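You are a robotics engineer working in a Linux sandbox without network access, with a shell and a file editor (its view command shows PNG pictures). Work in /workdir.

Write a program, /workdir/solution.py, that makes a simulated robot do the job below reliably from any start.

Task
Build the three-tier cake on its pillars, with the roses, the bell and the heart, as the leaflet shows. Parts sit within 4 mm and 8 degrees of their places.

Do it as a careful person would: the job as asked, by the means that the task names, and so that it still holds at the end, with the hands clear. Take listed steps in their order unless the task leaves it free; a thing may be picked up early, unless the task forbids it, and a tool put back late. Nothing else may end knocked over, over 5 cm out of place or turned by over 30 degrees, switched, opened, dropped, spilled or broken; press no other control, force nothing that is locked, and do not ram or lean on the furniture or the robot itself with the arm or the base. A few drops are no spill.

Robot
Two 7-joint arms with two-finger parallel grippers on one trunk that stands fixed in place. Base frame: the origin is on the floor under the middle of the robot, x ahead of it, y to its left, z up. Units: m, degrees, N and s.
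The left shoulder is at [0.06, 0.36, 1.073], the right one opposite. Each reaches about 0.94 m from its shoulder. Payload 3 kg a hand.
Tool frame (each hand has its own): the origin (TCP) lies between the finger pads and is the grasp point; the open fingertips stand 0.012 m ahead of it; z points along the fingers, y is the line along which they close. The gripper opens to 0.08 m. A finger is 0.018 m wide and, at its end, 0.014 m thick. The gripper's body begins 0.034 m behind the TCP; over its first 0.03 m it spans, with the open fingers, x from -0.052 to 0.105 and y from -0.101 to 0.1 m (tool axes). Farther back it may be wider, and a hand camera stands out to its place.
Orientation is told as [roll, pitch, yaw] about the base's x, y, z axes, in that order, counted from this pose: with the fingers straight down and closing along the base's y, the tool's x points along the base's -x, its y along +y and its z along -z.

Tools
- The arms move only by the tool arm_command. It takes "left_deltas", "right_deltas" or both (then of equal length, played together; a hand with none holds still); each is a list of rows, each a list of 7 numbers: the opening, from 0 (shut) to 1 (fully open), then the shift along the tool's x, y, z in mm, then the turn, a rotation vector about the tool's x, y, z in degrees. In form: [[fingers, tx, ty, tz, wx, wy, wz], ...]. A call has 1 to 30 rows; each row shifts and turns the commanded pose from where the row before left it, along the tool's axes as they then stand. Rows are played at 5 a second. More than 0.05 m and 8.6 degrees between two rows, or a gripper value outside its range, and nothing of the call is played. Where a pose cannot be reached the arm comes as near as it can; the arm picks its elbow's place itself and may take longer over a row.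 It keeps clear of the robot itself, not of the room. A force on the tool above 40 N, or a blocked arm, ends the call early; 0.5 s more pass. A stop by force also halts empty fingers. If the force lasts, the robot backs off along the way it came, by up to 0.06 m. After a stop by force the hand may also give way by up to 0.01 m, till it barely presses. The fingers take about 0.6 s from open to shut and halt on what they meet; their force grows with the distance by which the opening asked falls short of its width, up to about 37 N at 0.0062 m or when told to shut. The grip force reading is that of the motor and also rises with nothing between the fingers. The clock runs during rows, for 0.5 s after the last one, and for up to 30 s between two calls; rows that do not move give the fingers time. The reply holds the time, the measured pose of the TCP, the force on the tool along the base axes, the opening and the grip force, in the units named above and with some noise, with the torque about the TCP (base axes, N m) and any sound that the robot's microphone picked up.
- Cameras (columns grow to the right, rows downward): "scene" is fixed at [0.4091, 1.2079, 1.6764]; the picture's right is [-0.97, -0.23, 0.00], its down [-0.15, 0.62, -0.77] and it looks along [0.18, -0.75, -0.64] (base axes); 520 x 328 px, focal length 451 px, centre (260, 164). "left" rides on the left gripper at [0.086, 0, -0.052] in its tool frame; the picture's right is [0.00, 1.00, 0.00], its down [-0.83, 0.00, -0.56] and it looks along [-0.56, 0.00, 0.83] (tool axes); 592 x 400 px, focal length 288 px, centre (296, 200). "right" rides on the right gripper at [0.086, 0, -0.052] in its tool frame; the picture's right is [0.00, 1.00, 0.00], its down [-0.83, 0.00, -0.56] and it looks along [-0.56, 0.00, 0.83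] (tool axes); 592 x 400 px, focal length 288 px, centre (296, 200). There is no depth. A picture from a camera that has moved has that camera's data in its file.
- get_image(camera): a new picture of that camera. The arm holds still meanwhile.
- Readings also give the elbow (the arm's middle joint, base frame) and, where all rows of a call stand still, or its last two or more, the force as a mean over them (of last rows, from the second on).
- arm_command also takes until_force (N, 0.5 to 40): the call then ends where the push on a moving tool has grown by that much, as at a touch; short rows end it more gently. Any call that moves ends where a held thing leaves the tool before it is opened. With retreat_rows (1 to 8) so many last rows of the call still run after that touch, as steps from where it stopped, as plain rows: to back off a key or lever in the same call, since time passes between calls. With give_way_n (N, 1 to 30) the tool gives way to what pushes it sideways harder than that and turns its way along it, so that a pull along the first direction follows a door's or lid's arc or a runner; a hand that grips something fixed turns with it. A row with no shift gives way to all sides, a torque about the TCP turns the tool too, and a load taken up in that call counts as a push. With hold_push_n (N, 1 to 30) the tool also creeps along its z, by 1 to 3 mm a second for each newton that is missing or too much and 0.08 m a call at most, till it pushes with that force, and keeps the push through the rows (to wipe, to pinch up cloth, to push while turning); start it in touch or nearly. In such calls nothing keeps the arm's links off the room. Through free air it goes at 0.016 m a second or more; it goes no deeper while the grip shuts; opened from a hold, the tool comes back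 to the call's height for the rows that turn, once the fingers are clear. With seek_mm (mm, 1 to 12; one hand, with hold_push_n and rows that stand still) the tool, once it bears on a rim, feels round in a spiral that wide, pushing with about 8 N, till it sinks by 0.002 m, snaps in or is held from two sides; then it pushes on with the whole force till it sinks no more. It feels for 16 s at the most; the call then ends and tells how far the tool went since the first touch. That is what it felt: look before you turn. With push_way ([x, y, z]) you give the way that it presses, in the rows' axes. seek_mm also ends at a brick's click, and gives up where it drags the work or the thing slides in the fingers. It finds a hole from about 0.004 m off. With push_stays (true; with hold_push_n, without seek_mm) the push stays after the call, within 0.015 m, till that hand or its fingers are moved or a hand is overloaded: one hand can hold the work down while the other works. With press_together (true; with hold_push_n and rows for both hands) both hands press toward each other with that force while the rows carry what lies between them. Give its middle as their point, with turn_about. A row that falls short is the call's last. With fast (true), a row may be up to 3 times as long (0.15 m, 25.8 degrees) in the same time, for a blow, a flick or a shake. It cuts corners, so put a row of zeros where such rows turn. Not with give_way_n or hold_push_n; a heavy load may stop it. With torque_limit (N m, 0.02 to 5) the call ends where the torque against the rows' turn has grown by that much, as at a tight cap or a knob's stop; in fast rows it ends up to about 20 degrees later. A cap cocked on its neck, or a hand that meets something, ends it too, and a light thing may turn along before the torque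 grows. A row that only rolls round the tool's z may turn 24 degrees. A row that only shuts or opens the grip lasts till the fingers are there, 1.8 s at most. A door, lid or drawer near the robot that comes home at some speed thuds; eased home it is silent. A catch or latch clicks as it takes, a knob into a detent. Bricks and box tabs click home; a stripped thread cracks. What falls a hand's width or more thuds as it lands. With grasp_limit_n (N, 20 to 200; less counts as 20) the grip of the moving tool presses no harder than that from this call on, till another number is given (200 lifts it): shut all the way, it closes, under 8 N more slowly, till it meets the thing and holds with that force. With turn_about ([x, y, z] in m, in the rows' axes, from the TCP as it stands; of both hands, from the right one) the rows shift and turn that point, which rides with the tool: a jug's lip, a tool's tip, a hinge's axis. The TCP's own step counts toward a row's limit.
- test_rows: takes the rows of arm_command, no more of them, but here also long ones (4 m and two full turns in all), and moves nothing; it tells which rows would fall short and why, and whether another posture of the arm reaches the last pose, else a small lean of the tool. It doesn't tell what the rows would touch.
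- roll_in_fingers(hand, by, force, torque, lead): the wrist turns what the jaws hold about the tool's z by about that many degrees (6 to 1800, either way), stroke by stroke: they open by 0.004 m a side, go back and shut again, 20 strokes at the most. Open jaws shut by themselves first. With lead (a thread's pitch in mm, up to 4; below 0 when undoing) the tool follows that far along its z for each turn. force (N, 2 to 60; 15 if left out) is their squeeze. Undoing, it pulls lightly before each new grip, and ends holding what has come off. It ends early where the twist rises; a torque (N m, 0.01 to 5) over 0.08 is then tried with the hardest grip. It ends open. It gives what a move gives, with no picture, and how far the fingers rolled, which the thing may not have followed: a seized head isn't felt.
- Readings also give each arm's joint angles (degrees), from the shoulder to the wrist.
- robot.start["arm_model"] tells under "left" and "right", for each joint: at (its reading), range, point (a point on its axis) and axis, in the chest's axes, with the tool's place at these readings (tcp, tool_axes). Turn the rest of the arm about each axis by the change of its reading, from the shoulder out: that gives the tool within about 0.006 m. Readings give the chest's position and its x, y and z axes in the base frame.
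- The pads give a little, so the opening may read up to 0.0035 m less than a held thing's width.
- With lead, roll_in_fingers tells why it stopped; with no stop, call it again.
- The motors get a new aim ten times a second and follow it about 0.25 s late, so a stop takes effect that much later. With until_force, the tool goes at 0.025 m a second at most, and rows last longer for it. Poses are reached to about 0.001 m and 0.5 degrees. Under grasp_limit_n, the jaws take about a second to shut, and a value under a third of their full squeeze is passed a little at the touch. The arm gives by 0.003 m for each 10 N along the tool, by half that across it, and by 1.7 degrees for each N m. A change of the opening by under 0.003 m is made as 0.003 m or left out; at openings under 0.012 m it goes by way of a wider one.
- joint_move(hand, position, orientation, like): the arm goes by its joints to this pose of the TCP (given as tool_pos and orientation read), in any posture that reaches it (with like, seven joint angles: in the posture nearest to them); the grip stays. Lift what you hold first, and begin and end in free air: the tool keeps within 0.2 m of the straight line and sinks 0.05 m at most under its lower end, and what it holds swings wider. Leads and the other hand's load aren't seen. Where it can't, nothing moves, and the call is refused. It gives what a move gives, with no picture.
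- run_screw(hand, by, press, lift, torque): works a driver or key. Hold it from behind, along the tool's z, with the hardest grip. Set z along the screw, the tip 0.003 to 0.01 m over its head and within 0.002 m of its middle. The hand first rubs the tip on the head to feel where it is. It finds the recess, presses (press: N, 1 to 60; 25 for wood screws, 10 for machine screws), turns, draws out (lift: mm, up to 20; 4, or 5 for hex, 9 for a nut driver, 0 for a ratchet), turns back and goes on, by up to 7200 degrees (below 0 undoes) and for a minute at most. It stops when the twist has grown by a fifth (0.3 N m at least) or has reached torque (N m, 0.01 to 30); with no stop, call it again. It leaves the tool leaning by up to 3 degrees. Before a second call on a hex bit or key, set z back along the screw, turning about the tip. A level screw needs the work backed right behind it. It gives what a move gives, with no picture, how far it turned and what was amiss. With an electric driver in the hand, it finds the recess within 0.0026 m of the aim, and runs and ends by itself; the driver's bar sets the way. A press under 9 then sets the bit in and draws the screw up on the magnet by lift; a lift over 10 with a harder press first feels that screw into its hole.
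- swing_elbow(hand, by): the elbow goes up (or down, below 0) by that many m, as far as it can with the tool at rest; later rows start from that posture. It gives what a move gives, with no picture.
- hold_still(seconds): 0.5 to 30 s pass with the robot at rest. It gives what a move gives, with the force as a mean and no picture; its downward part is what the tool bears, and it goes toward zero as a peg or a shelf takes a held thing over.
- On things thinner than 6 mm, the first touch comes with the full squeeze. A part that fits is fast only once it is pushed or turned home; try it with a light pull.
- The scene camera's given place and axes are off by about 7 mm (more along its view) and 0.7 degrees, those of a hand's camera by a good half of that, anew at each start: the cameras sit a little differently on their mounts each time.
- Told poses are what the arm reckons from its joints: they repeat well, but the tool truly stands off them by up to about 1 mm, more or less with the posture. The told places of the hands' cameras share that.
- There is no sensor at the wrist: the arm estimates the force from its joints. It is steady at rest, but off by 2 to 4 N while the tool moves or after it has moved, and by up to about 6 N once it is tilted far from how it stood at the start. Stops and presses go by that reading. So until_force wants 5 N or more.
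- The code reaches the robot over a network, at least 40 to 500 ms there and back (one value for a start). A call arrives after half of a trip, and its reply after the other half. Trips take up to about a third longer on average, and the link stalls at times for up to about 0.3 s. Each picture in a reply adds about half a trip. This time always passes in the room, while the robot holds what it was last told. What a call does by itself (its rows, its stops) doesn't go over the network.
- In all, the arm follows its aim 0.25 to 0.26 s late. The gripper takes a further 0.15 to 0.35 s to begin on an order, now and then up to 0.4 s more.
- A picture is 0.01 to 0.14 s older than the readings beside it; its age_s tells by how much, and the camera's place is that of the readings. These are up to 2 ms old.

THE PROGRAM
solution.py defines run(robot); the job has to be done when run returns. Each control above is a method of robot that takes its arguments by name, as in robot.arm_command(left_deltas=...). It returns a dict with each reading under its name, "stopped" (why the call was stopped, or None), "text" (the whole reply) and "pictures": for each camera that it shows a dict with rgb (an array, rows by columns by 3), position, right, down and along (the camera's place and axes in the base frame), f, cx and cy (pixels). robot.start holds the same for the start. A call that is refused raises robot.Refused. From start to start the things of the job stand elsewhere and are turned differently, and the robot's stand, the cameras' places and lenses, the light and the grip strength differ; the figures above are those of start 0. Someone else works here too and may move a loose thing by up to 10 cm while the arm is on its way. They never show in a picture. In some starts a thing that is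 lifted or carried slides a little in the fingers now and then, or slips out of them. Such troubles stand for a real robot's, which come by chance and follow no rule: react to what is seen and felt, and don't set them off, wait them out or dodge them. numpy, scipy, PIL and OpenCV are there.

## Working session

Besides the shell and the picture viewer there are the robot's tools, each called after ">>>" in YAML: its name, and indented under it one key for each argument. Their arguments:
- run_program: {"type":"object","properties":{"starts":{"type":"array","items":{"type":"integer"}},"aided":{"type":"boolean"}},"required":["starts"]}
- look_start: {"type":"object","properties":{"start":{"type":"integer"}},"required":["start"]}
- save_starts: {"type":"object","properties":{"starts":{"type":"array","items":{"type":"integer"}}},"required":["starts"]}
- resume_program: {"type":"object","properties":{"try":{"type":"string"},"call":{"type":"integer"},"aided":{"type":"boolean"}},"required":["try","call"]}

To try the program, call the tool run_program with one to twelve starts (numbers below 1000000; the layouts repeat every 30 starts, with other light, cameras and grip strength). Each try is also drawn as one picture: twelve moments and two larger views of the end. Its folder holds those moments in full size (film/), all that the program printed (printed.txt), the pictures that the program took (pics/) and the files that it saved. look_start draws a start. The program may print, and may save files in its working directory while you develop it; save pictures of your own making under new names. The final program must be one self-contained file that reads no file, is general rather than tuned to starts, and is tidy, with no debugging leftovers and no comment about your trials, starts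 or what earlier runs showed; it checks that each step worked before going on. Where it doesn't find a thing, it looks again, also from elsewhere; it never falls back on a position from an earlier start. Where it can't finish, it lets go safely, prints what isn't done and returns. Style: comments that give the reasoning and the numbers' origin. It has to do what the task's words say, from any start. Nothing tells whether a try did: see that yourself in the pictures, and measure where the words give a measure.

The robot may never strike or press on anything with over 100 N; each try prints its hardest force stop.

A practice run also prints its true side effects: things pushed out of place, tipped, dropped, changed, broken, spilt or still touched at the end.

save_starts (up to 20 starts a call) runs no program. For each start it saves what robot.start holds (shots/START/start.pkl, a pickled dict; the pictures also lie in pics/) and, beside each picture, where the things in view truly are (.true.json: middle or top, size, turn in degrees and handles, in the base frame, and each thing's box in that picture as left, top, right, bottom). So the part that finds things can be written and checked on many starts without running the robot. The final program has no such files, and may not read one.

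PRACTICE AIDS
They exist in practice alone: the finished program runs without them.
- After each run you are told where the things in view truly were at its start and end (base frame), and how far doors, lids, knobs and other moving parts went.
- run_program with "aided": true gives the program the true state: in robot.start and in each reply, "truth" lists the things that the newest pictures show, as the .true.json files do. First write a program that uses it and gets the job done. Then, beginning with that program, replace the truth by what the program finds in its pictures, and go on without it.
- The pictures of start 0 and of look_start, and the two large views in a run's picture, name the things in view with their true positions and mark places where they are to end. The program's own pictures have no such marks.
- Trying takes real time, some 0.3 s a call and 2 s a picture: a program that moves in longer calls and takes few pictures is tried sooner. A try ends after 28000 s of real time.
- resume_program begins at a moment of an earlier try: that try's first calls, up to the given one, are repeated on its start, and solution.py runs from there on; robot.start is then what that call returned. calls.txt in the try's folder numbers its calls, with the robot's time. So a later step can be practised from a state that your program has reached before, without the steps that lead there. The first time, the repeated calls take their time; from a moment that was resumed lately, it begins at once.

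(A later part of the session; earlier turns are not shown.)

>>> run_program:
  starts: [141,142,143,144,145,146,147,148,149,150,160,162]

```text
start 141: the program ran to its end; ended at 871 s after 557 calls; force stops 0; side effects: none; picture: runs/074_start141/film.png
truly, at the start (base frame, m): bottom cake tier middle [0.761, 0.201, 0.773], turned -87.0 degrees; middle cake tier middle [0.705, 0.556, 0.794], turned -87.0 degrees; top cake tier middle [0.846, 0.464, 0.792], turned -87.0 degrees; large sugar rose middle [0.595, -0.026, 0.766], turned -84.0 degrees; small sugar rose middle [0.652, -0.019, 0.764], turned -84.0 degrees; short pillar middle [0.767, -0.007, 0.78], turned -84.0 degrees; long pillar middle [0.827, 0.0, 0.789], turned -84.0 degrees; large sugar rose middle [0.601, -0.087, 0.766], turned -84.0 degrees; small sugar rose middle [0.658, -0.081, 0.764], turned -84.0 degrees; short pillar middle [0.774, -0.068, 0.78], turned -84.0 degrees; long pillar middle [0.833, -0.062, 0.789], turned -84.0 degrees; large sugar rose middle [0.608, -0.149, 0.766], turned -84.0 degrees; small sugar rose middle [0.665, -0.142, 0.764], turned -84.0 degrees; short pillar middle [0.78, -0.13, 0.78], turned -84.0 degrees; long pillar middle [0.84, -0.124, 0.789], turned -84.0 degrees; large sugar rose middle [0.614, -0.211, 0.766], turned -84.0 degrees
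truly, at the end (base frame, m): bottom cake tier middle [0.761, 0.2, 0.773], turned -87.0 degrees; middle cake tier middle [0.763, 0.199, 0.868], turned -87.0 degrees; top cake tier middle [0.763, 0.2, 0.949], turned -85.0 degrees; large sugar rose middle [0.833, 0.204, 0.806], turned -86.0 degrees; long pillar middle [0.796, 0.238, 0.802], turned -86.0 degrees; large sugar rose middle [0.757, 0.273, 0.806], turned -87.0 degrees; small sugar rose middle [0.76, 0.246, 0.893], turned -87.0 degrees; short pillar middle [0.737, 0.221, 0.895], turned -88.0 degrees; long pillar middle [0.8, 0.166, 0.802], turned -83.0 degrees; large sugar rose middle [0.765, 0.128, 0.806], turned -87.0 degrees; long pillar middle [0.724, 0.234, 0.802], turned -87.0 degrees; large sugar rose middle [0.689, 0.196, 0.806], turned -87.0 degrees; small sugar rose middle [0.715, 0.196, 0.893], turned -87.0 degrees; short pillar middle [0.784, 0.225, 0.895], turned -87.0 degrees; heart topper middle [0.763, 0.2, 0.982], turned -88.0 degrees
The long pillar has slipped at the lift and is taken again.
The cake is built.
calls 557

start 142: the program ran to its end; ended at 883 s after 549 calls; force stops 0; side effects: none; picture: runs/074_start142/film.png
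truly, at the start (base frame, m): bottom cake tier middle [0.746, 0.192, 0.773], turned -90.0 degrees; middle cake tier middle [0.768, 0.584, 0.794], turned -81.0 degrees; top cake tier middle [0.916, 0.506, 0.792], turned -81.0 degrees; large sugar rose middle [0.599, -0.022, 0.766], turned -87.0 degrees; small sugar rose middle [0.656, -0.018, 0.764], turned -87.0 degrees; short pillar middle [0.772, -0.011, 0.78], turned -87.0 degrees; long pillar middle [0.832, -0.008, 0.789], turned -87.0 degrees; large sugar rose middle [0.603, -0.084, 0.766], turned -87.0 degrees; small sugar rose middle [0.66, -0.08, 0.764], turned -87.0 degrees; short pillar middle [0.776, -0.073, 0.78], turned -87.0 degrees; long pillar middle [0.836, -0.07, 0.789], turned -87.0 degrees; large sugar rose middle [0.607, -0.146, 0.766], turned -87.0 degrees; small sugar rose middle [0.664, -0.142, 0.764], turned -87.0 degrees; short pillar middle [0.78, -0.135, 0.78], turned -87.0 degrees; long pillar middle [0.839, -0.131, 0.789], turned -87.0 degrees; large sugar rose middle [0.61, -0.208, 0.766], turned -87.0 degrees
truly, at the end (base frame, m): bottom cake tier middle [0.746, 0.192, 0.773], turned -90.0 degrees; middle cake tier middle [0.746, 0.191, 0.868], turned -90.0 degrees; top cake tier middle [0.746, 0.191, 0.949], turned -89.0 degrees; large sugar rose middle [0.818, 0.193, 0.806], turned -89.0 degrees; large sugar rose middle [0.745, 0.264, 0.806], turned -89.0 degrees; small sugar rose middle [0.746, 0.239, 0.893], turned -90.0 degrees; short pillar middle [0.723, 0.214, 0.895], turned -89.0 degrees; long pillar middle [0.782, 0.156, 0.802], turned -90.0 degrees; large sugar rose middle [0.746, 0.12, 0.806], turned -89.0 degrees; long pillar middle [0.71, 0.228, 0.802], turned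 -91.0 degrees; large sugar rose middle [0.674, 0.192, 0.806], turned -89.0 degrees; small sugar rose middle [0.699, 0.191, 0.893], turned -92.0 degrees; short pillar middle [0.77, 0.214, 0.895], turned -90.0 degrees; heart topper middle [0.746, 0.19, 0.982], turned -90.0 degrees
The middle tier has missed its pegs and is lifted again.
The cake is built.
calls 549

start 143: the program ran to its end; ended at 858 s after 538 calls; force stops 1, the hardest at 40 N; side effects: none; picture: runs/074_start143/film.png
truly, at the start (base frame, m): bottom cake tier middle [0.745, 0.206, 0.773], turned -93.0 degrees; middle cake tier middle [0.702, 0.557, 0.794], turned -100.0 degrees; top cake tier middle [0.819, 0.436, 0.792], turned -100.0 degrees; large sugar rose middle [0.592, -0.018, 0.766], turned -86.0 degrees; small sugar rose middle [0.649, -0.014, 0.764], turned -86.0 degrees; short pillar middle [0.765, -0.007, 0.78], turned -86.0 degrees; long pillar middle [0.824, -0.003, 0.789], turned -86.0 degrees; large sugar rose middle [0.596, -0.08, 0.766], turned -86.0 degrees; small sugar rose middle [0.653, -0.076, 0.764], turned -86.0 degrees; short pillar middle [0.768, -0.069, 0.78], turned -86.0 degrees; long pillar middle [0.828, -0.065, 0.789], turned -86.0 degrees; large sugar rose middle [0.599, -0.142, 0.766], turned -86.0 degrees; small sugar rose middle [0.656, -0.138, 0.764], turned -86.0 degrees; short pillar middle [0.772, -0.13, 0.78], turned -86.0 degrees; long pillar middle [0.832, -0.127, 0.789], turned -86.0 degrees; large sugar rose middle [0.603, -0.204, 0.766], turned -86.0 degrees
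truly, at the end (base frame, m): bottom cake tier middle [0.745, 0.206, 0.773], turned -93.0 degrees; middle cake tier middle [0.745, 0.205, 0.868], turned -92.0 degrees; top cake tier middle [0.744, 0.205, 0.949], turned -91.0 degrees; large sugar rose middle [0.748, 0.279, 0.806], turned -94.0 degrees; small sugar rose middle [0.746, 0.253, 0.893], turned -91.0 degrees; short pillar middle [0.722, 0.229, 0.895], turned -94.0 degrees; long pillar middle [0.779, 0.168, 0.802], turned -92.0 degrees; large sugar rose middle [0.741, 0.134, 0.806], turned -93.0 degrees; long pillar middle [0.711, 0.244, 0.802], turned -87.0 degrees; large sugar rose middle [0.673, 0.21, 0.806], turned -93.0 degrees; small sugar rose middle [0.697, 0.207, 0.893], turned -92.0 degrees; heart topper middle [0.744, 0.205, 0.982], turned -93.0 degrees
The large rose has missed its hole and is aimed again.
  531 ['put_foam_back', 'g']  stopped in row 6 (left hand): the force on the tool changed by as much [-1. -1.  1.]
  532 ['put_foam_back', 'g']  stopped in row 13 (left hand): the force on the tool passed its limit  [-0.  0. -0.]
The cake is built.
calls 538

start 144: the program ran to its end; ended at 885 s after 533 calls; force stops 0; side effects: none; picture: runs/074_start144/film.png
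truly, at the start (base frame, m): bottom cake tier middle [0.743, 0.218, 0.773], turned -91.0 degrees; middle cake tier middle [0.672, 0.57, 0.794], turned -69.0 degrees; top cake tier middle [0.834, 0.525, 0.792], turned -69.0 degrees; large sugar rose middle [0.578, -0.028, 0.766], turned -84.0 degrees; small sugar rose middle [0.635, -0.021, 0.764], turned -84.0 degrees; short pillar middle [0.75, -0.008, 0.78], turned -84.0 degrees; long pillar middle [0.81, -0.002, 0.789], turned -84.0 degrees; large sugar rose middle [0.585, -0.09, 0.766], turned -84.0 degrees; small sugar rose middle [0.642, -0.083, 0.764], turned -84.0 degrees; short pillar middle [0.757, -0.07, 0.78], turned -84.0 degrees; long pillar middle [0.817, -0.063, 0.789], turned -84.0 degrees; large sugar rose middle [0.592, -0.152, 0.766], turned -84.0 degrees; small sugar rose middle [0.649, -0.145, 0.764], turned -84.0 degrees; short pillar middle [0.764, -0.132, 0.78], turned -84.0 degrees; long pillar middle [0.824, -0.125, 0.789], turned -84.0 degrees; large sugar rose middle [0.599, -0.213, 0.766], turned -84.0 degrees
truly, at the end (base frame, m): bottom cake tier middle [0.743, 0.218, 0.773], turned -91.0 degrees; middle cake tier middle [0.743, 0.218, 0.868], turned -91.0 degrees; top cake tier middle [0.744, 0.219, 0.949], turned -91.0 degrees; large sugar rose middle [0.815, 0.216, 0.806], turned -91.0 degrees; long pillar middle [0.778, 0.181, 0.802], turned -91.0 degrees; large sugar rose middle [0.741, 0.146, 0.806], turned -92.0 degrees; large sugar rose middle [0.671, 0.219, 0.806], turned -92.0 degrees; small sugar rose middle [0.696, 0.219, 0.893], turned -92.0 degrees; heart topper middle [0.744, 0.219, 0.982], turned -91.0 degrees
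  527 ['put_foam_back', 'g']  stopped in row 21 (left hand): the force on the tool changed by as muc [ 1. -0. -2.]
The cake is built.
calls 533

start 145: the program ran to its end; ended at 859 s after 536 calls; force stops 0; side effects: none; picture: runs/074_start145/film.png
truly, at the start (base frame, m): bottom cake tier middle [0.765, 0.182, 0.773], turned -88.0 degrees; middle cake tier middle [0.718, 0.537, 0.794], turned -76.0 degrees; top cake tier middle [0.874, 0.473, 0.792], turned -76.0 degrees; large sugar rose middle [0.596, -0.003, 0.766], turned -90.0 degrees; small sugar rose middle [0.653, -0.002, 0.764], turned -90.0 degrees; short pillar middle [0.769, -0.002, 0.78], turned -90.0 degrees; long pillar middle [0.829, -0.002, 0.789], turned -90.0 degrees; large sugar rose middle [0.596, -0.065, 0.766], turned -90.0 degrees; small sugar rose middle [0.653, -0.064, 0.764], turned -90.0 degrees; short pillar middle [0.769, -0.064, 0.78], turned -90.0 degrees; long pillar middle [0.829, -0.064, 0.789], turned -90.0 degrees; large sugar rose middle [0.596, -0.127, 0.766], turned -90.0 degrees; small sugar rose middle [0.653, -0.126, 0.764], turned -90.0 degrees; short pillar middle [0.769, -0.126, 0.78], turned -90.0 degrees; long pillar middle [0.829, -0.126, 0.789], turned -90.0 degrees; large sugar rose middle [0.596, -0.189, 0.766], turned -90.0 degrees
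truly, at the end (base frame, m): bottom cake tier middle [0.765, 0.181, 0.773], turned -88.0 degrees; middle cake tier middle [0.764, 0.182, 0.868], turned -88.0 degrees; top cake tier middle [0.764, 0.181, 0.949], turned -87.0 degrees; long pillar middle [0.802, 0.146, 0.802], turned -89.0 degrees; large sugar rose middle [0.767, 0.11, 0.806], turned -89.0 degrees; small sugar rose middle [0.765, 0.134, 0.893], turned -88.0 degrees; short pillar middle [0.742, 0.157, 0.895], turned -89.0 degrees; large sugar rose middle [0.693, 0.179, 0.806], turned -88.0 degrees; small sugar rose middle [0.716, 0.179, 0.893], turned -86.0 degrees; heart topper middle [0.763, 0.181, 0.982], turned -88.0 degrees
The large rose has missed its hole and is aimed again.
The cake is built.
calls 536

start 146: the program ran to its end; ended at 741 s after 454 calls; force stops 0; side effects: none; picture: runs/074_start146/film.png
truly, at the start (base frame, m): bottom cake tier middle [0.73, 0.197, 0.773], turned -93.0 degrees; middle cake tier middle [0.672, 0.537, 0.794], turned -68.0 degrees; top cake tier middle [0.835, 0.496, 0.792], turned -68.0 degrees; large sugar rose middle [0.605, -0.038, 0.766], turned -86.0 degrees; small sugar rose middle [0.662, -0.033, 0.764], turned -86.0 degrees; short pillar middle [0.778, -0.025, 0.78], turned -86.0 degrees; long pillar middle [0.838, -0.02, 0.789], turned -86.0 degrees; large sugar rose middle [0.61, -0.1, 0.766], turned -86.0 degrees; small sugar rose middle [0.667, -0.095, 0.764], turned -86.0 degrees; short pillar middle [0.782, -0.086, 0.78], turned -86.0 degrees; long pillar middle [0.842, -0.082, 0.789], turned -86.0 degrees; large sugar rose middle [0.614, -0.162, 0.766], turned -86.0 degrees; small sugar rose middle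 [0.671, -0.157, 0.764], turned -86.0 degrees; short pillar middle [0.787, -0.148, 0.78], turned -86.0 degrees; long pillar middle [0.847, -0.144, 0.789], turned -86.0 degrees; large sugar rose middle [0.619, -0.224, 0.766], turned -86.0 degrees
truly, at the end (base frame, m): bottom cake tier middle [0.73, 0.197, 0.773], turned -93.0 degrees; middle cake tier middle [0.732, 0.198, 0.868], turned -93.0 degrees; top cake tier middle [0.556, 0.314, 0.792], turned -134.0 degrees; short pillar middle [0.754, 0.173, 0.895], turned -94.0 degrees; large sugar rose middle [0.734, 0.269, 0.806], turned -93.0 degrees; small sugar rose middle [0.735, 0.245, 0.893], turned -93.0 degrees; short pillar middle [0.71, 0.223, 0.895], turned -93.0 degrees; large sugar rose middle [0.726, 0.125, 0.806], turned -94.0 degrees; short pillar middle [0.707, 0.175, 0.895], turned -94.0 degrees; large sugar rose middle [0.658, 0.2, 0.806], turned -93.0 degrees; small sugar rose middle [0.684, 0.2, 0.893], turned -94.0 degrees; short pillar middle [0.756, 0.219, 0.895], turned -93.0 degrees; heart topper middle [0.583, -0.156, 0.78], turned -85.0 degrees; tier tray middle [0.557, 0.416, 0.754], turned -139.0 degrees
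Stopped: the top tier is not where it should be. Not done: the top tier, the heart, putting the tray back, putting the foam back, taking the hand away
calls 454

start 147: the program ran to its end; ended at 1124 s after 664 calls; force stops 0; side effects: none; picture: runs/074_start147/film.png
truly, at the start (base frame, m): bottom cake tier middle [0.757, 0.196, 0.773], turned -89.0 degrees; middle cake tier middle [0.65, 0.52, 0.794], turned -87.0 degrees; top cake tier middle [0.79, 0.427, 0.792], turned -87.0 degrees; large sugar rose middle [0.618, -0.003, 0.766], turned -91.0 degrees; small sugar rose middle [0.675, -0.003, 0.764], turned -91.0 degrees; short pillar middle [0.791, -0.006, 0.78], turned -91.0 degrees; long pillar middle [0.851, -0.007, 0.789], turned -91.0 degrees; large sugar rose middle [0.616, -0.065, 0.766], turned -91.0 degrees; small sugar rose middle [0.673, -0.065, 0.764], turned -91.0 degrees; short pillar middle [0.789, -0.068, 0.78], turned -91.0 degrees; long pillar middle [0.849, -0.069, 0.789], turned -91.0 degrees; large sugar rose middle [0.615, -0.127, 0.766], turned -91.0 degrees; small sugar rose middle [0.672, -0.127, 0.764], turned -91.0 degrees; short pillar middle [0.788, -0.13, 0.78], turned -91.0 degrees; long pillar middle [0.848, -0.131, 0.789], turned -91.0 degrees; large sugar rose middle [0.614, -0.189, 0.766], turned -91.0 degrees
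truly, at the end (base frame, m): bottom cake tier middle [0.757, 0.196, 0.773], turned -89.0 degrees; middle cake tier middle [0.757, 0.195, 0.868], turned -87.0 degrees; top cake tier middle [0.757, 0.196, 0.949], turned -88.0 degrees; large sugar rose middle [0.756, 0.268, 0.806], turned -88.0 degrees; small sugar rose middle [0.755, 0.242, 0.893], turned -87.0 degrees; long pillar middle [0.794, 0.16, 0.802], turned -90.0 degrees; large sugar rose middle [0.759, 0.125, 0.806], turned -89.0 degrees; large sugar rose middle [0.686, 0.195, 0.806], turned -89.0 degrees; heart topper middle [0.757, 0.196, 0.982], turned -89.0 degrees
  330 ['travel', 'insert'] small rose stopped in row 9 (left hand): the held thing left the tool; the comman [-1. -2. -0.]
It is looked for: the left hand has lost its part.
  364 ['hold_out', 'fetch'] small rose stopped in row 7 (left hand): the held thing left the tool; the comman [ 2.  1. -0.]
The cake is built.
calls 664

start 148: the program ran to its end; ended at 926 s after 534 calls; force stops 0; side effects: none; picture: runs/074_start148/film.png
truly, at the start (base frame, m): bottom cake tier middle [0.715, 0.194, 0.773], turned -99.0 degrees; middle cake tier middle [0.742, 0.598, 0.794], turned -106.0 degrees; top cake tier middle [0.845, 0.466, 0.792], turned -106.0 degrees; large sugar rose middle [0.587, -0.024, 0.766], turned -86.0 degrees; small sugar rose middle [0.644, -0.02, 0.764], turned -86.0 degrees; short pillar middle [0.76, -0.012, 0.78], turned -86.0 degrees; long pillar middle [0.82, -0.008, 0.789], turned -86.0 degrees; large sugar rose middle [0.591, -0.086, 0.766], turned -86.0 degrees; small sugar rose middle [0.648, -0.081, 0.764], turned -86.0 degrees; short pillar middle [0.764, -0.074, 0.78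], turned -86.0 degrees; long pillar middle [0.824, -0.07, 0.789], turned -86.0 degrees; large sugar rose middle [0.595, -0.148, 0.766], turned -86.0 degrees; small sugar rose middle [0.652, -0.143, 0.764], turned -86.0 degrees; short pillar middle [0.768, -0.136, 0.78], turned -86.0 degrees; long pillar middle [0.828, -0.132, 0.789], turned -86.0 degrees; large sugar rose middle [0.599, -0.21, 0.766], turned -86.0 degrees
truly, at the end (base frame, m): bottom cake tier middle [0.715, 0.194, 0.773], turned -99.0 degrees; middle cake tier middle [0.716, 0.193, 0.868], turned -99.0 degrees; top cake tier middle [0.717, 0.193, 0.949], turned -99.0 degrees; large sugar rose middle [0.726, 0.264, 0.806], turned -99.0 degrees; small sugar rose middle [0.724, 0.24, 0.893], turned -100.0 degrees; short pillar middle [0.696, 0.22, 0.895], turned -100.0 degrees; long pillar middle [0.746, 0.152, 0.802], turned -99.0 degrees; large sugar rose middle [0.705, 0.123, 0.806], turned -99.0 degrees; long pillar middle [0.686, 0.234, 0.802], turned -100.0 degrees; large sugar rose middle [0.644, 0.204, 0.806], turned -99.0 degrees; small sugar rose middle [0.669, 0.201, 0.893], turned -99.0 degrees; heart topper middle [0.718, 0.193, 0.982], turned -100.0 degrees
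The cake is built.
calls 534

start 149: the program ran to its end; ended at 868 s after 528 calls; force stops 0; side effects: none; picture: runs/074_start149/film.png
truly, at the start (base frame, m): bottom cake tier middle [0.723, 0.193, 0.773], turned -86.0 degrees; middle cake tier middle [0.69, 0.529, 0.794], turned -91.0 degrees; top cake tier middle [0.823, 0.426, 0.792], turned -91.0 degrees; large sugar rose middle [0.576, -0.013, 0.766], turned -91.0 degrees; small sugar rose middle [0.633, -0.013, 0.764], turned -91.0 degrees; short pillar middle [0.749, -0.014, 0.78], turned -91.0 degrees; long pillar middle [0.809, -0.015, 0.789], turned -91.0 degrees; large sugar rose middle [0.575, -0.075, 0.766], turned -91.0 degrees; small sugar rose middle [0.633, -0.075, 0.764], turned -91.0 degrees; short pillar middle [0.749, -0.076, 0.78], turned -91.0 degrees; long pillar middle [0.809, -0.077, 0.789], turned -91.0 degrees; large sugar rose middle [0.575, -0.137, 0.766], turned -91.0 degrees; small sugar rose middle [0.632, -0.137, 0.764], turned -91.0 degrees; short pillar middle [0.748, -0.138, 0.78], turned -91.0 degrees; long pillar middle [0.808, -0.139, 0.789], turned -91.0 degrees; large sugar rose middle [0.574, -0.199, 0.766], turned -91.0 degrees
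truly, at the end (base frame, m): bottom cake tier middle [0.723, 0.193, 0.773], turned -86.0 degrees; middle cake tier middle [0.722, 0.193, 0.868], turned -85.0 degrees; top cake tier middle [0.721, 0.193, 0.949], turned -86.0 degrees; long pillar middle [0.756, 0.231, 0.802], turned -87.0 degrees; large sugar rose middle [0.717, 0.264, 0.806], turned -85.0 degrees; small sugar rose middle [0.719, 0.24, 0.893], turned -84.0 degrees; short pillar middle [0.697, 0.214, 0.895], turned -86.0 degrees; long pillar middle [0.762, 0.159, 0.802], turned -85.0 degrees; large sugar rose middle [0.729, 0.121, 0.806], turned -86.0 degrees; short pillar middle [0.7, 0.167, 0.895], turned -86.0 degrees; long pillar middle [0.684, 0.225, 0.802], turned -87.0 degrees; large sugar rose middle [0.651, 0.187, 0.806], turned -86.0 degrees; small sugar rose middle [0.675, 0.189, 0.893], turned -85.0 degrees; short pillar middle [0.744, 0.218, 0.895], turned -86.0 degrees; long pillar middle [0.69, 0.153, 0.802], turned -86.0 degrees; heart topper middle [0.721, 0.193, 0.982], turned -83.0 degrees
  522 ['put_foam_back', 'g']  stopped in row 12 (left hand): the force on the tool changed by as muc [-2. -2. -1.]
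The cake is built.
calls 528

start 150: the program ran to its end; ended at 852 s after 543 calls; force stops 0; side effects: none; picture: runs/074_start150/film.png
truly, at the start (base frame, m): bottom cake tier middle [0.716, 0.183, 0.773], turned -87.0 degrees; middle cake tier middle [0.647, 0.536, 0.794], turned -89.0 degrees; top cake tier middle [0.783, 0.438, 0.792], turned -89.0 degrees; large sugar rose middle [0.603, -0.013, 0.766], turned -89.0 degrees; small sugar rose middle [0.66, -0.011, 0.764], turned -89.0 degrees; short pillar middle [0.776, -0.008, 0.78], turned -89.0 degrees; long pillar middle [0.836, -0.007, 0.789], turned -89.0 degrees; large sugar rose middle [0.604, -0.075, 0.766], turned -89.0 degrees; small sugar rose middle [0.661, -0.073, 0.764], turned -89.0 degrees; short pillar middle [0.777, -0.07, 0.78], turned -89.0 degrees; long pillar middle [0.837, -0.069, 0.789], turned -89.0 degrees; large sugar rose middle [0.605, -0.137, 0.766], turned -89.0 degrees; small sugar rose middle [0.663, -0.135, 0.764], turned -89.0 degrees; short pillar middle [0.778, -0.132, 0.78], turned -89.0 degrees; long pillar middle [0.838, -0.131, 0.789], turned -89.0 degrees; large sugar rose middle [0.607, -0.198, 0.766], turned -89.0 degrees
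truly, at the end (base frame, m): bottom cake tier middle [0.716, 0.183, 0.773], turned -87.0 degrees; middle cake tier middle [0.717, 0.183, 0.868], turned -87.0 degrees; top cake tier middle [0.716, 0.184, 0.949], turned -87.0 degrees; large sugar rose middle [0.712, 0.255, 0.806], turned -86.0 degrees; small sugar rose middle [0.714, 0.23, 0.893], turned -86.0 degrees; long pillar middle [0.754, 0.149, 0.802], turned -89.0 degrees; large sugar rose middle [0.72, 0.111, 0.806], turned -87.0 degrees; large sugar rose middle [0.644, 0.179, 0.806], turned -87.0 degrees; heart topper middle [0.716, 0.184, 0.982], turned -86.0 degrees
The large rose has missed its hole and is aimed again.
The large rose has missed its hole and is aimed again.
The cake is built.
calls 543

start 160: the program ran to its end; ended at 1031 s after 535 calls; force stops 0; side effects: none; picture: runs/074_start160/film.png
truly, at the start (base frame, m): bottom cake tier middle [0.734, 0.204, 0.773], turned -77.0 degrees; middle cake tier middle [0.672, 0.56, 0.794], turned -93.0 degrees; top cake tier middle [0.802, 0.453, 0.792], turned -93.0 degrees; large sugar rose middle [0.62, -0.045, 0.766], turned -90.0 degrees; small sugar rose middle [0.677, -0.045, 0.764], turned -90.0 degrees; short pillar middle [0.793, -0.045, 0.78], turned -90.0 degrees; long pillar middle [0.853, -0.046, 0.789], turned -90.0 degrees; large sugar rose middle [0.619, -0.107, 0.766], turned -90.0 degrees; small sugar rose middle [0.676, -0.107, 0.764], turned -90.0 degrees; short pillar middle [0.792, -0.107, 0.78], turned -90.0 degrees; long pillar middle [0.852, -0.108, 0.789], turned -90.0 degrees; large sugar rose middle [0.619, -0.169, 0.766], turned -90.0 degrees; small sugar rose middle [0.676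, -0.169, 0.764], turned -90.0 degrees; short pillar middle [0.792, -0.169, 0.78], turned -90.0 degrees; long pillar middle [0.852, -0.17, 0.789], turned -90.0 degrees; large sugar rose middle [0.618, -0.231, 0.766], turned -90.0 degrees
truly, at the end (base frame, m): bottom cake tier middle [0.734, 0.204, 0.773], turned -77.0 degrees; middle cake tier middle [0.734, 0.205, 0.868], turned -79.0 degrees; top cake tier middle [0.734, 0.205, 0.949], turned -77.0 degrees; large sugar rose middle [0.718, 0.274, 0.806], turned -78.0 degrees; small sugar rose middle [0.726, 0.251, 0.893], turned -79.0 degrees; large sugar rose middle [0.75, 0.134, 0.806], turned -77.0 degrees; large sugar rose middle [0.664, 0.188, 0.806], turned -77.0 degrees; small sugar rose middle [0.688, 0.196, 0.893], turned -79.0 degrees; heart topper middle [0.734, 0.205, 0.982], turned -81.0 degrees
The middle tier has missed its pegs and is lifted again.
The cake is built.
calls 535

start 162: the program ran to its end; ended at 830 s after 520 calls; force stops 0; side effects: none; picture: runs/074_start162/film.png
truly, at the start (base frame, m): bottom cake tier middle [0.727, 0.225, 0.773], turned -86.0 degrees; middle cake tier middle [0.647, 0.594, 0.794], turned -87.0 degrees; top cake tier middle [0.787, 0.501, 0.792], turned -87.0 degrees; large sugar rose middle [0.606, 0.021, 0.766], turned -89.0 degrees; small sugar rose middle [0.663, 0.022, 0.764], turned -89.0 degrees; short pillar middle [0.779, 0.024, 0.78], turned -89.0 degrees; long pillar middle [0.839, 0.025, 0.789], turned -89.0 degrees; large sugar rose middle [0.607, -0.041, 0.766], turned -89.0 degrees; small sugar rose middle [0.664, -0.04, 0.764], turned -89.0 degrees; short pillar middle [0.78, -0.038, 0.78],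 turned -89.0 degrees; long pillar middle [0.84, -0.037, 0.789], turned -89.0 degrees; large sugar rose middle [0.608, -0.103, 0.766], turned -89.0 degrees; small sugar rose middle [0.665, -0.102, 0.764], turned -89.0 degrees; short pillar middle [0.781, -0.1, 0.78], turned -89.0 degrees; long pillar middle [0.841, -0.099, 0.789], turned -89.0 degrees; large sugar rose middle [0.609, -0.165, 0.766], turned -89.0 degrees
truly, at the end (base frame, m): bottom cake tier middle [0.727, 0.225, 0.773], turned -86.0 degrees; middle cake tier middle [0.727, 0.226, 0.868], turned -85.0 degrees; top cake tier middle [0.725, 0.227, 0.949], turned -86.0 degrees; large sugar rose middle [0.732, 0.153, 0.806], turned -86.0 degrees; small sugar rose middle [0.73, 0.179, 0.893], turned -86.0 degrees; large sugar rose middle [0.655, 0.22, 0.806], turned -86.0 degrees; small sugar rose middle [0.679, 0.222, 0.893], turned -85.0 degrees; heart topper middle [0.725, 0.226, 0.982], turned -86.0 degrees
The cake is built.
calls 520
```

```bash
cd /workdir; ls; wc -l src/*.py; diff -r src src_074 && echo same; ls runs | tail -15; cat runs/074_start146/printed.txt | tail -20
```

```text
an.py
build.py
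cl0.npy
core.py
e.py
e1.py
e2.py
e3.py
e4.py
e47.py
e48.py
e49.py
e50.py
e51.py
ed.py
ev.py
exp1.py
exp2.py
exp3.py
exp4.py
fall.py
final_067.py
foams.pkl
geo.py
kin.py
lay.pkl
lib0.py
main.py
mont.py
pics
pm.py
q.py
runs
shots
side.py
solution.py
src
src_033
src_038
src_043
src_046
src_050
src_052
src_060
src_067
src_074
start0
stub.py
stub2.py
t1.py
t10.py
t11.py
t12.py
t13.py
t14.py
t15.py
t16.py
t17.py
t2.py
t20.py
t21.py
t22.py
t23.py
t24.py
t25.py
t26.py
t27.py
t28.py
t29.py
t3.py
t30.py
t31.py
t32.py
t33.py
t4.py
t40.py
t41.pkl
t41.py
t42.py
t43.py
t44.py
t45.py
t46.py
t5.py
t50.py
t51.py
t52.py
t53.py
t54.py
t55.py
t56.py
t57.py
t58.py
t59.py
t6.py
t60.py
t61.py
t62.py
t63.py
t64.py
t65.py
t66.py
t67.py
t68.py
t69.py
t7.py
t70.py
t71.py
t72.py
t73.py
t74.pkl
t74.py
t75.pkl
t75.py
t76.py
t77.py
t78.py
t79.py
t8.py
t80.py
t81.py
t82.py
t83.py
t9.py
tip.npy
tip.py
trays.pkl
v
   205 src/a_base.py
   348 src/b_see.py
   325 src/c_move.py
   833 src/d_job.py
    32 src/x_drop.py
    42 src/x_fall.py
    71 src/x_hand.py
     3 src/x_lean.py
    48 src/x_pivot.py
    35 src/x_push.py
    31 src/x_turn.py
    74 src/z_dev.py
  2047 total
same
073_start126
073_start133
073_start138
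074_start141
074_start142
074_start143
074_start144
074_start145
074_start146
074_start147
074_start148
074_start149
074_start150
074_start160
074_start162
Stopped: the top tier is not where it should be. Not done: the top tier, the heart, putting the tray back, putting the foam back, taking the hand away
calls 454
```

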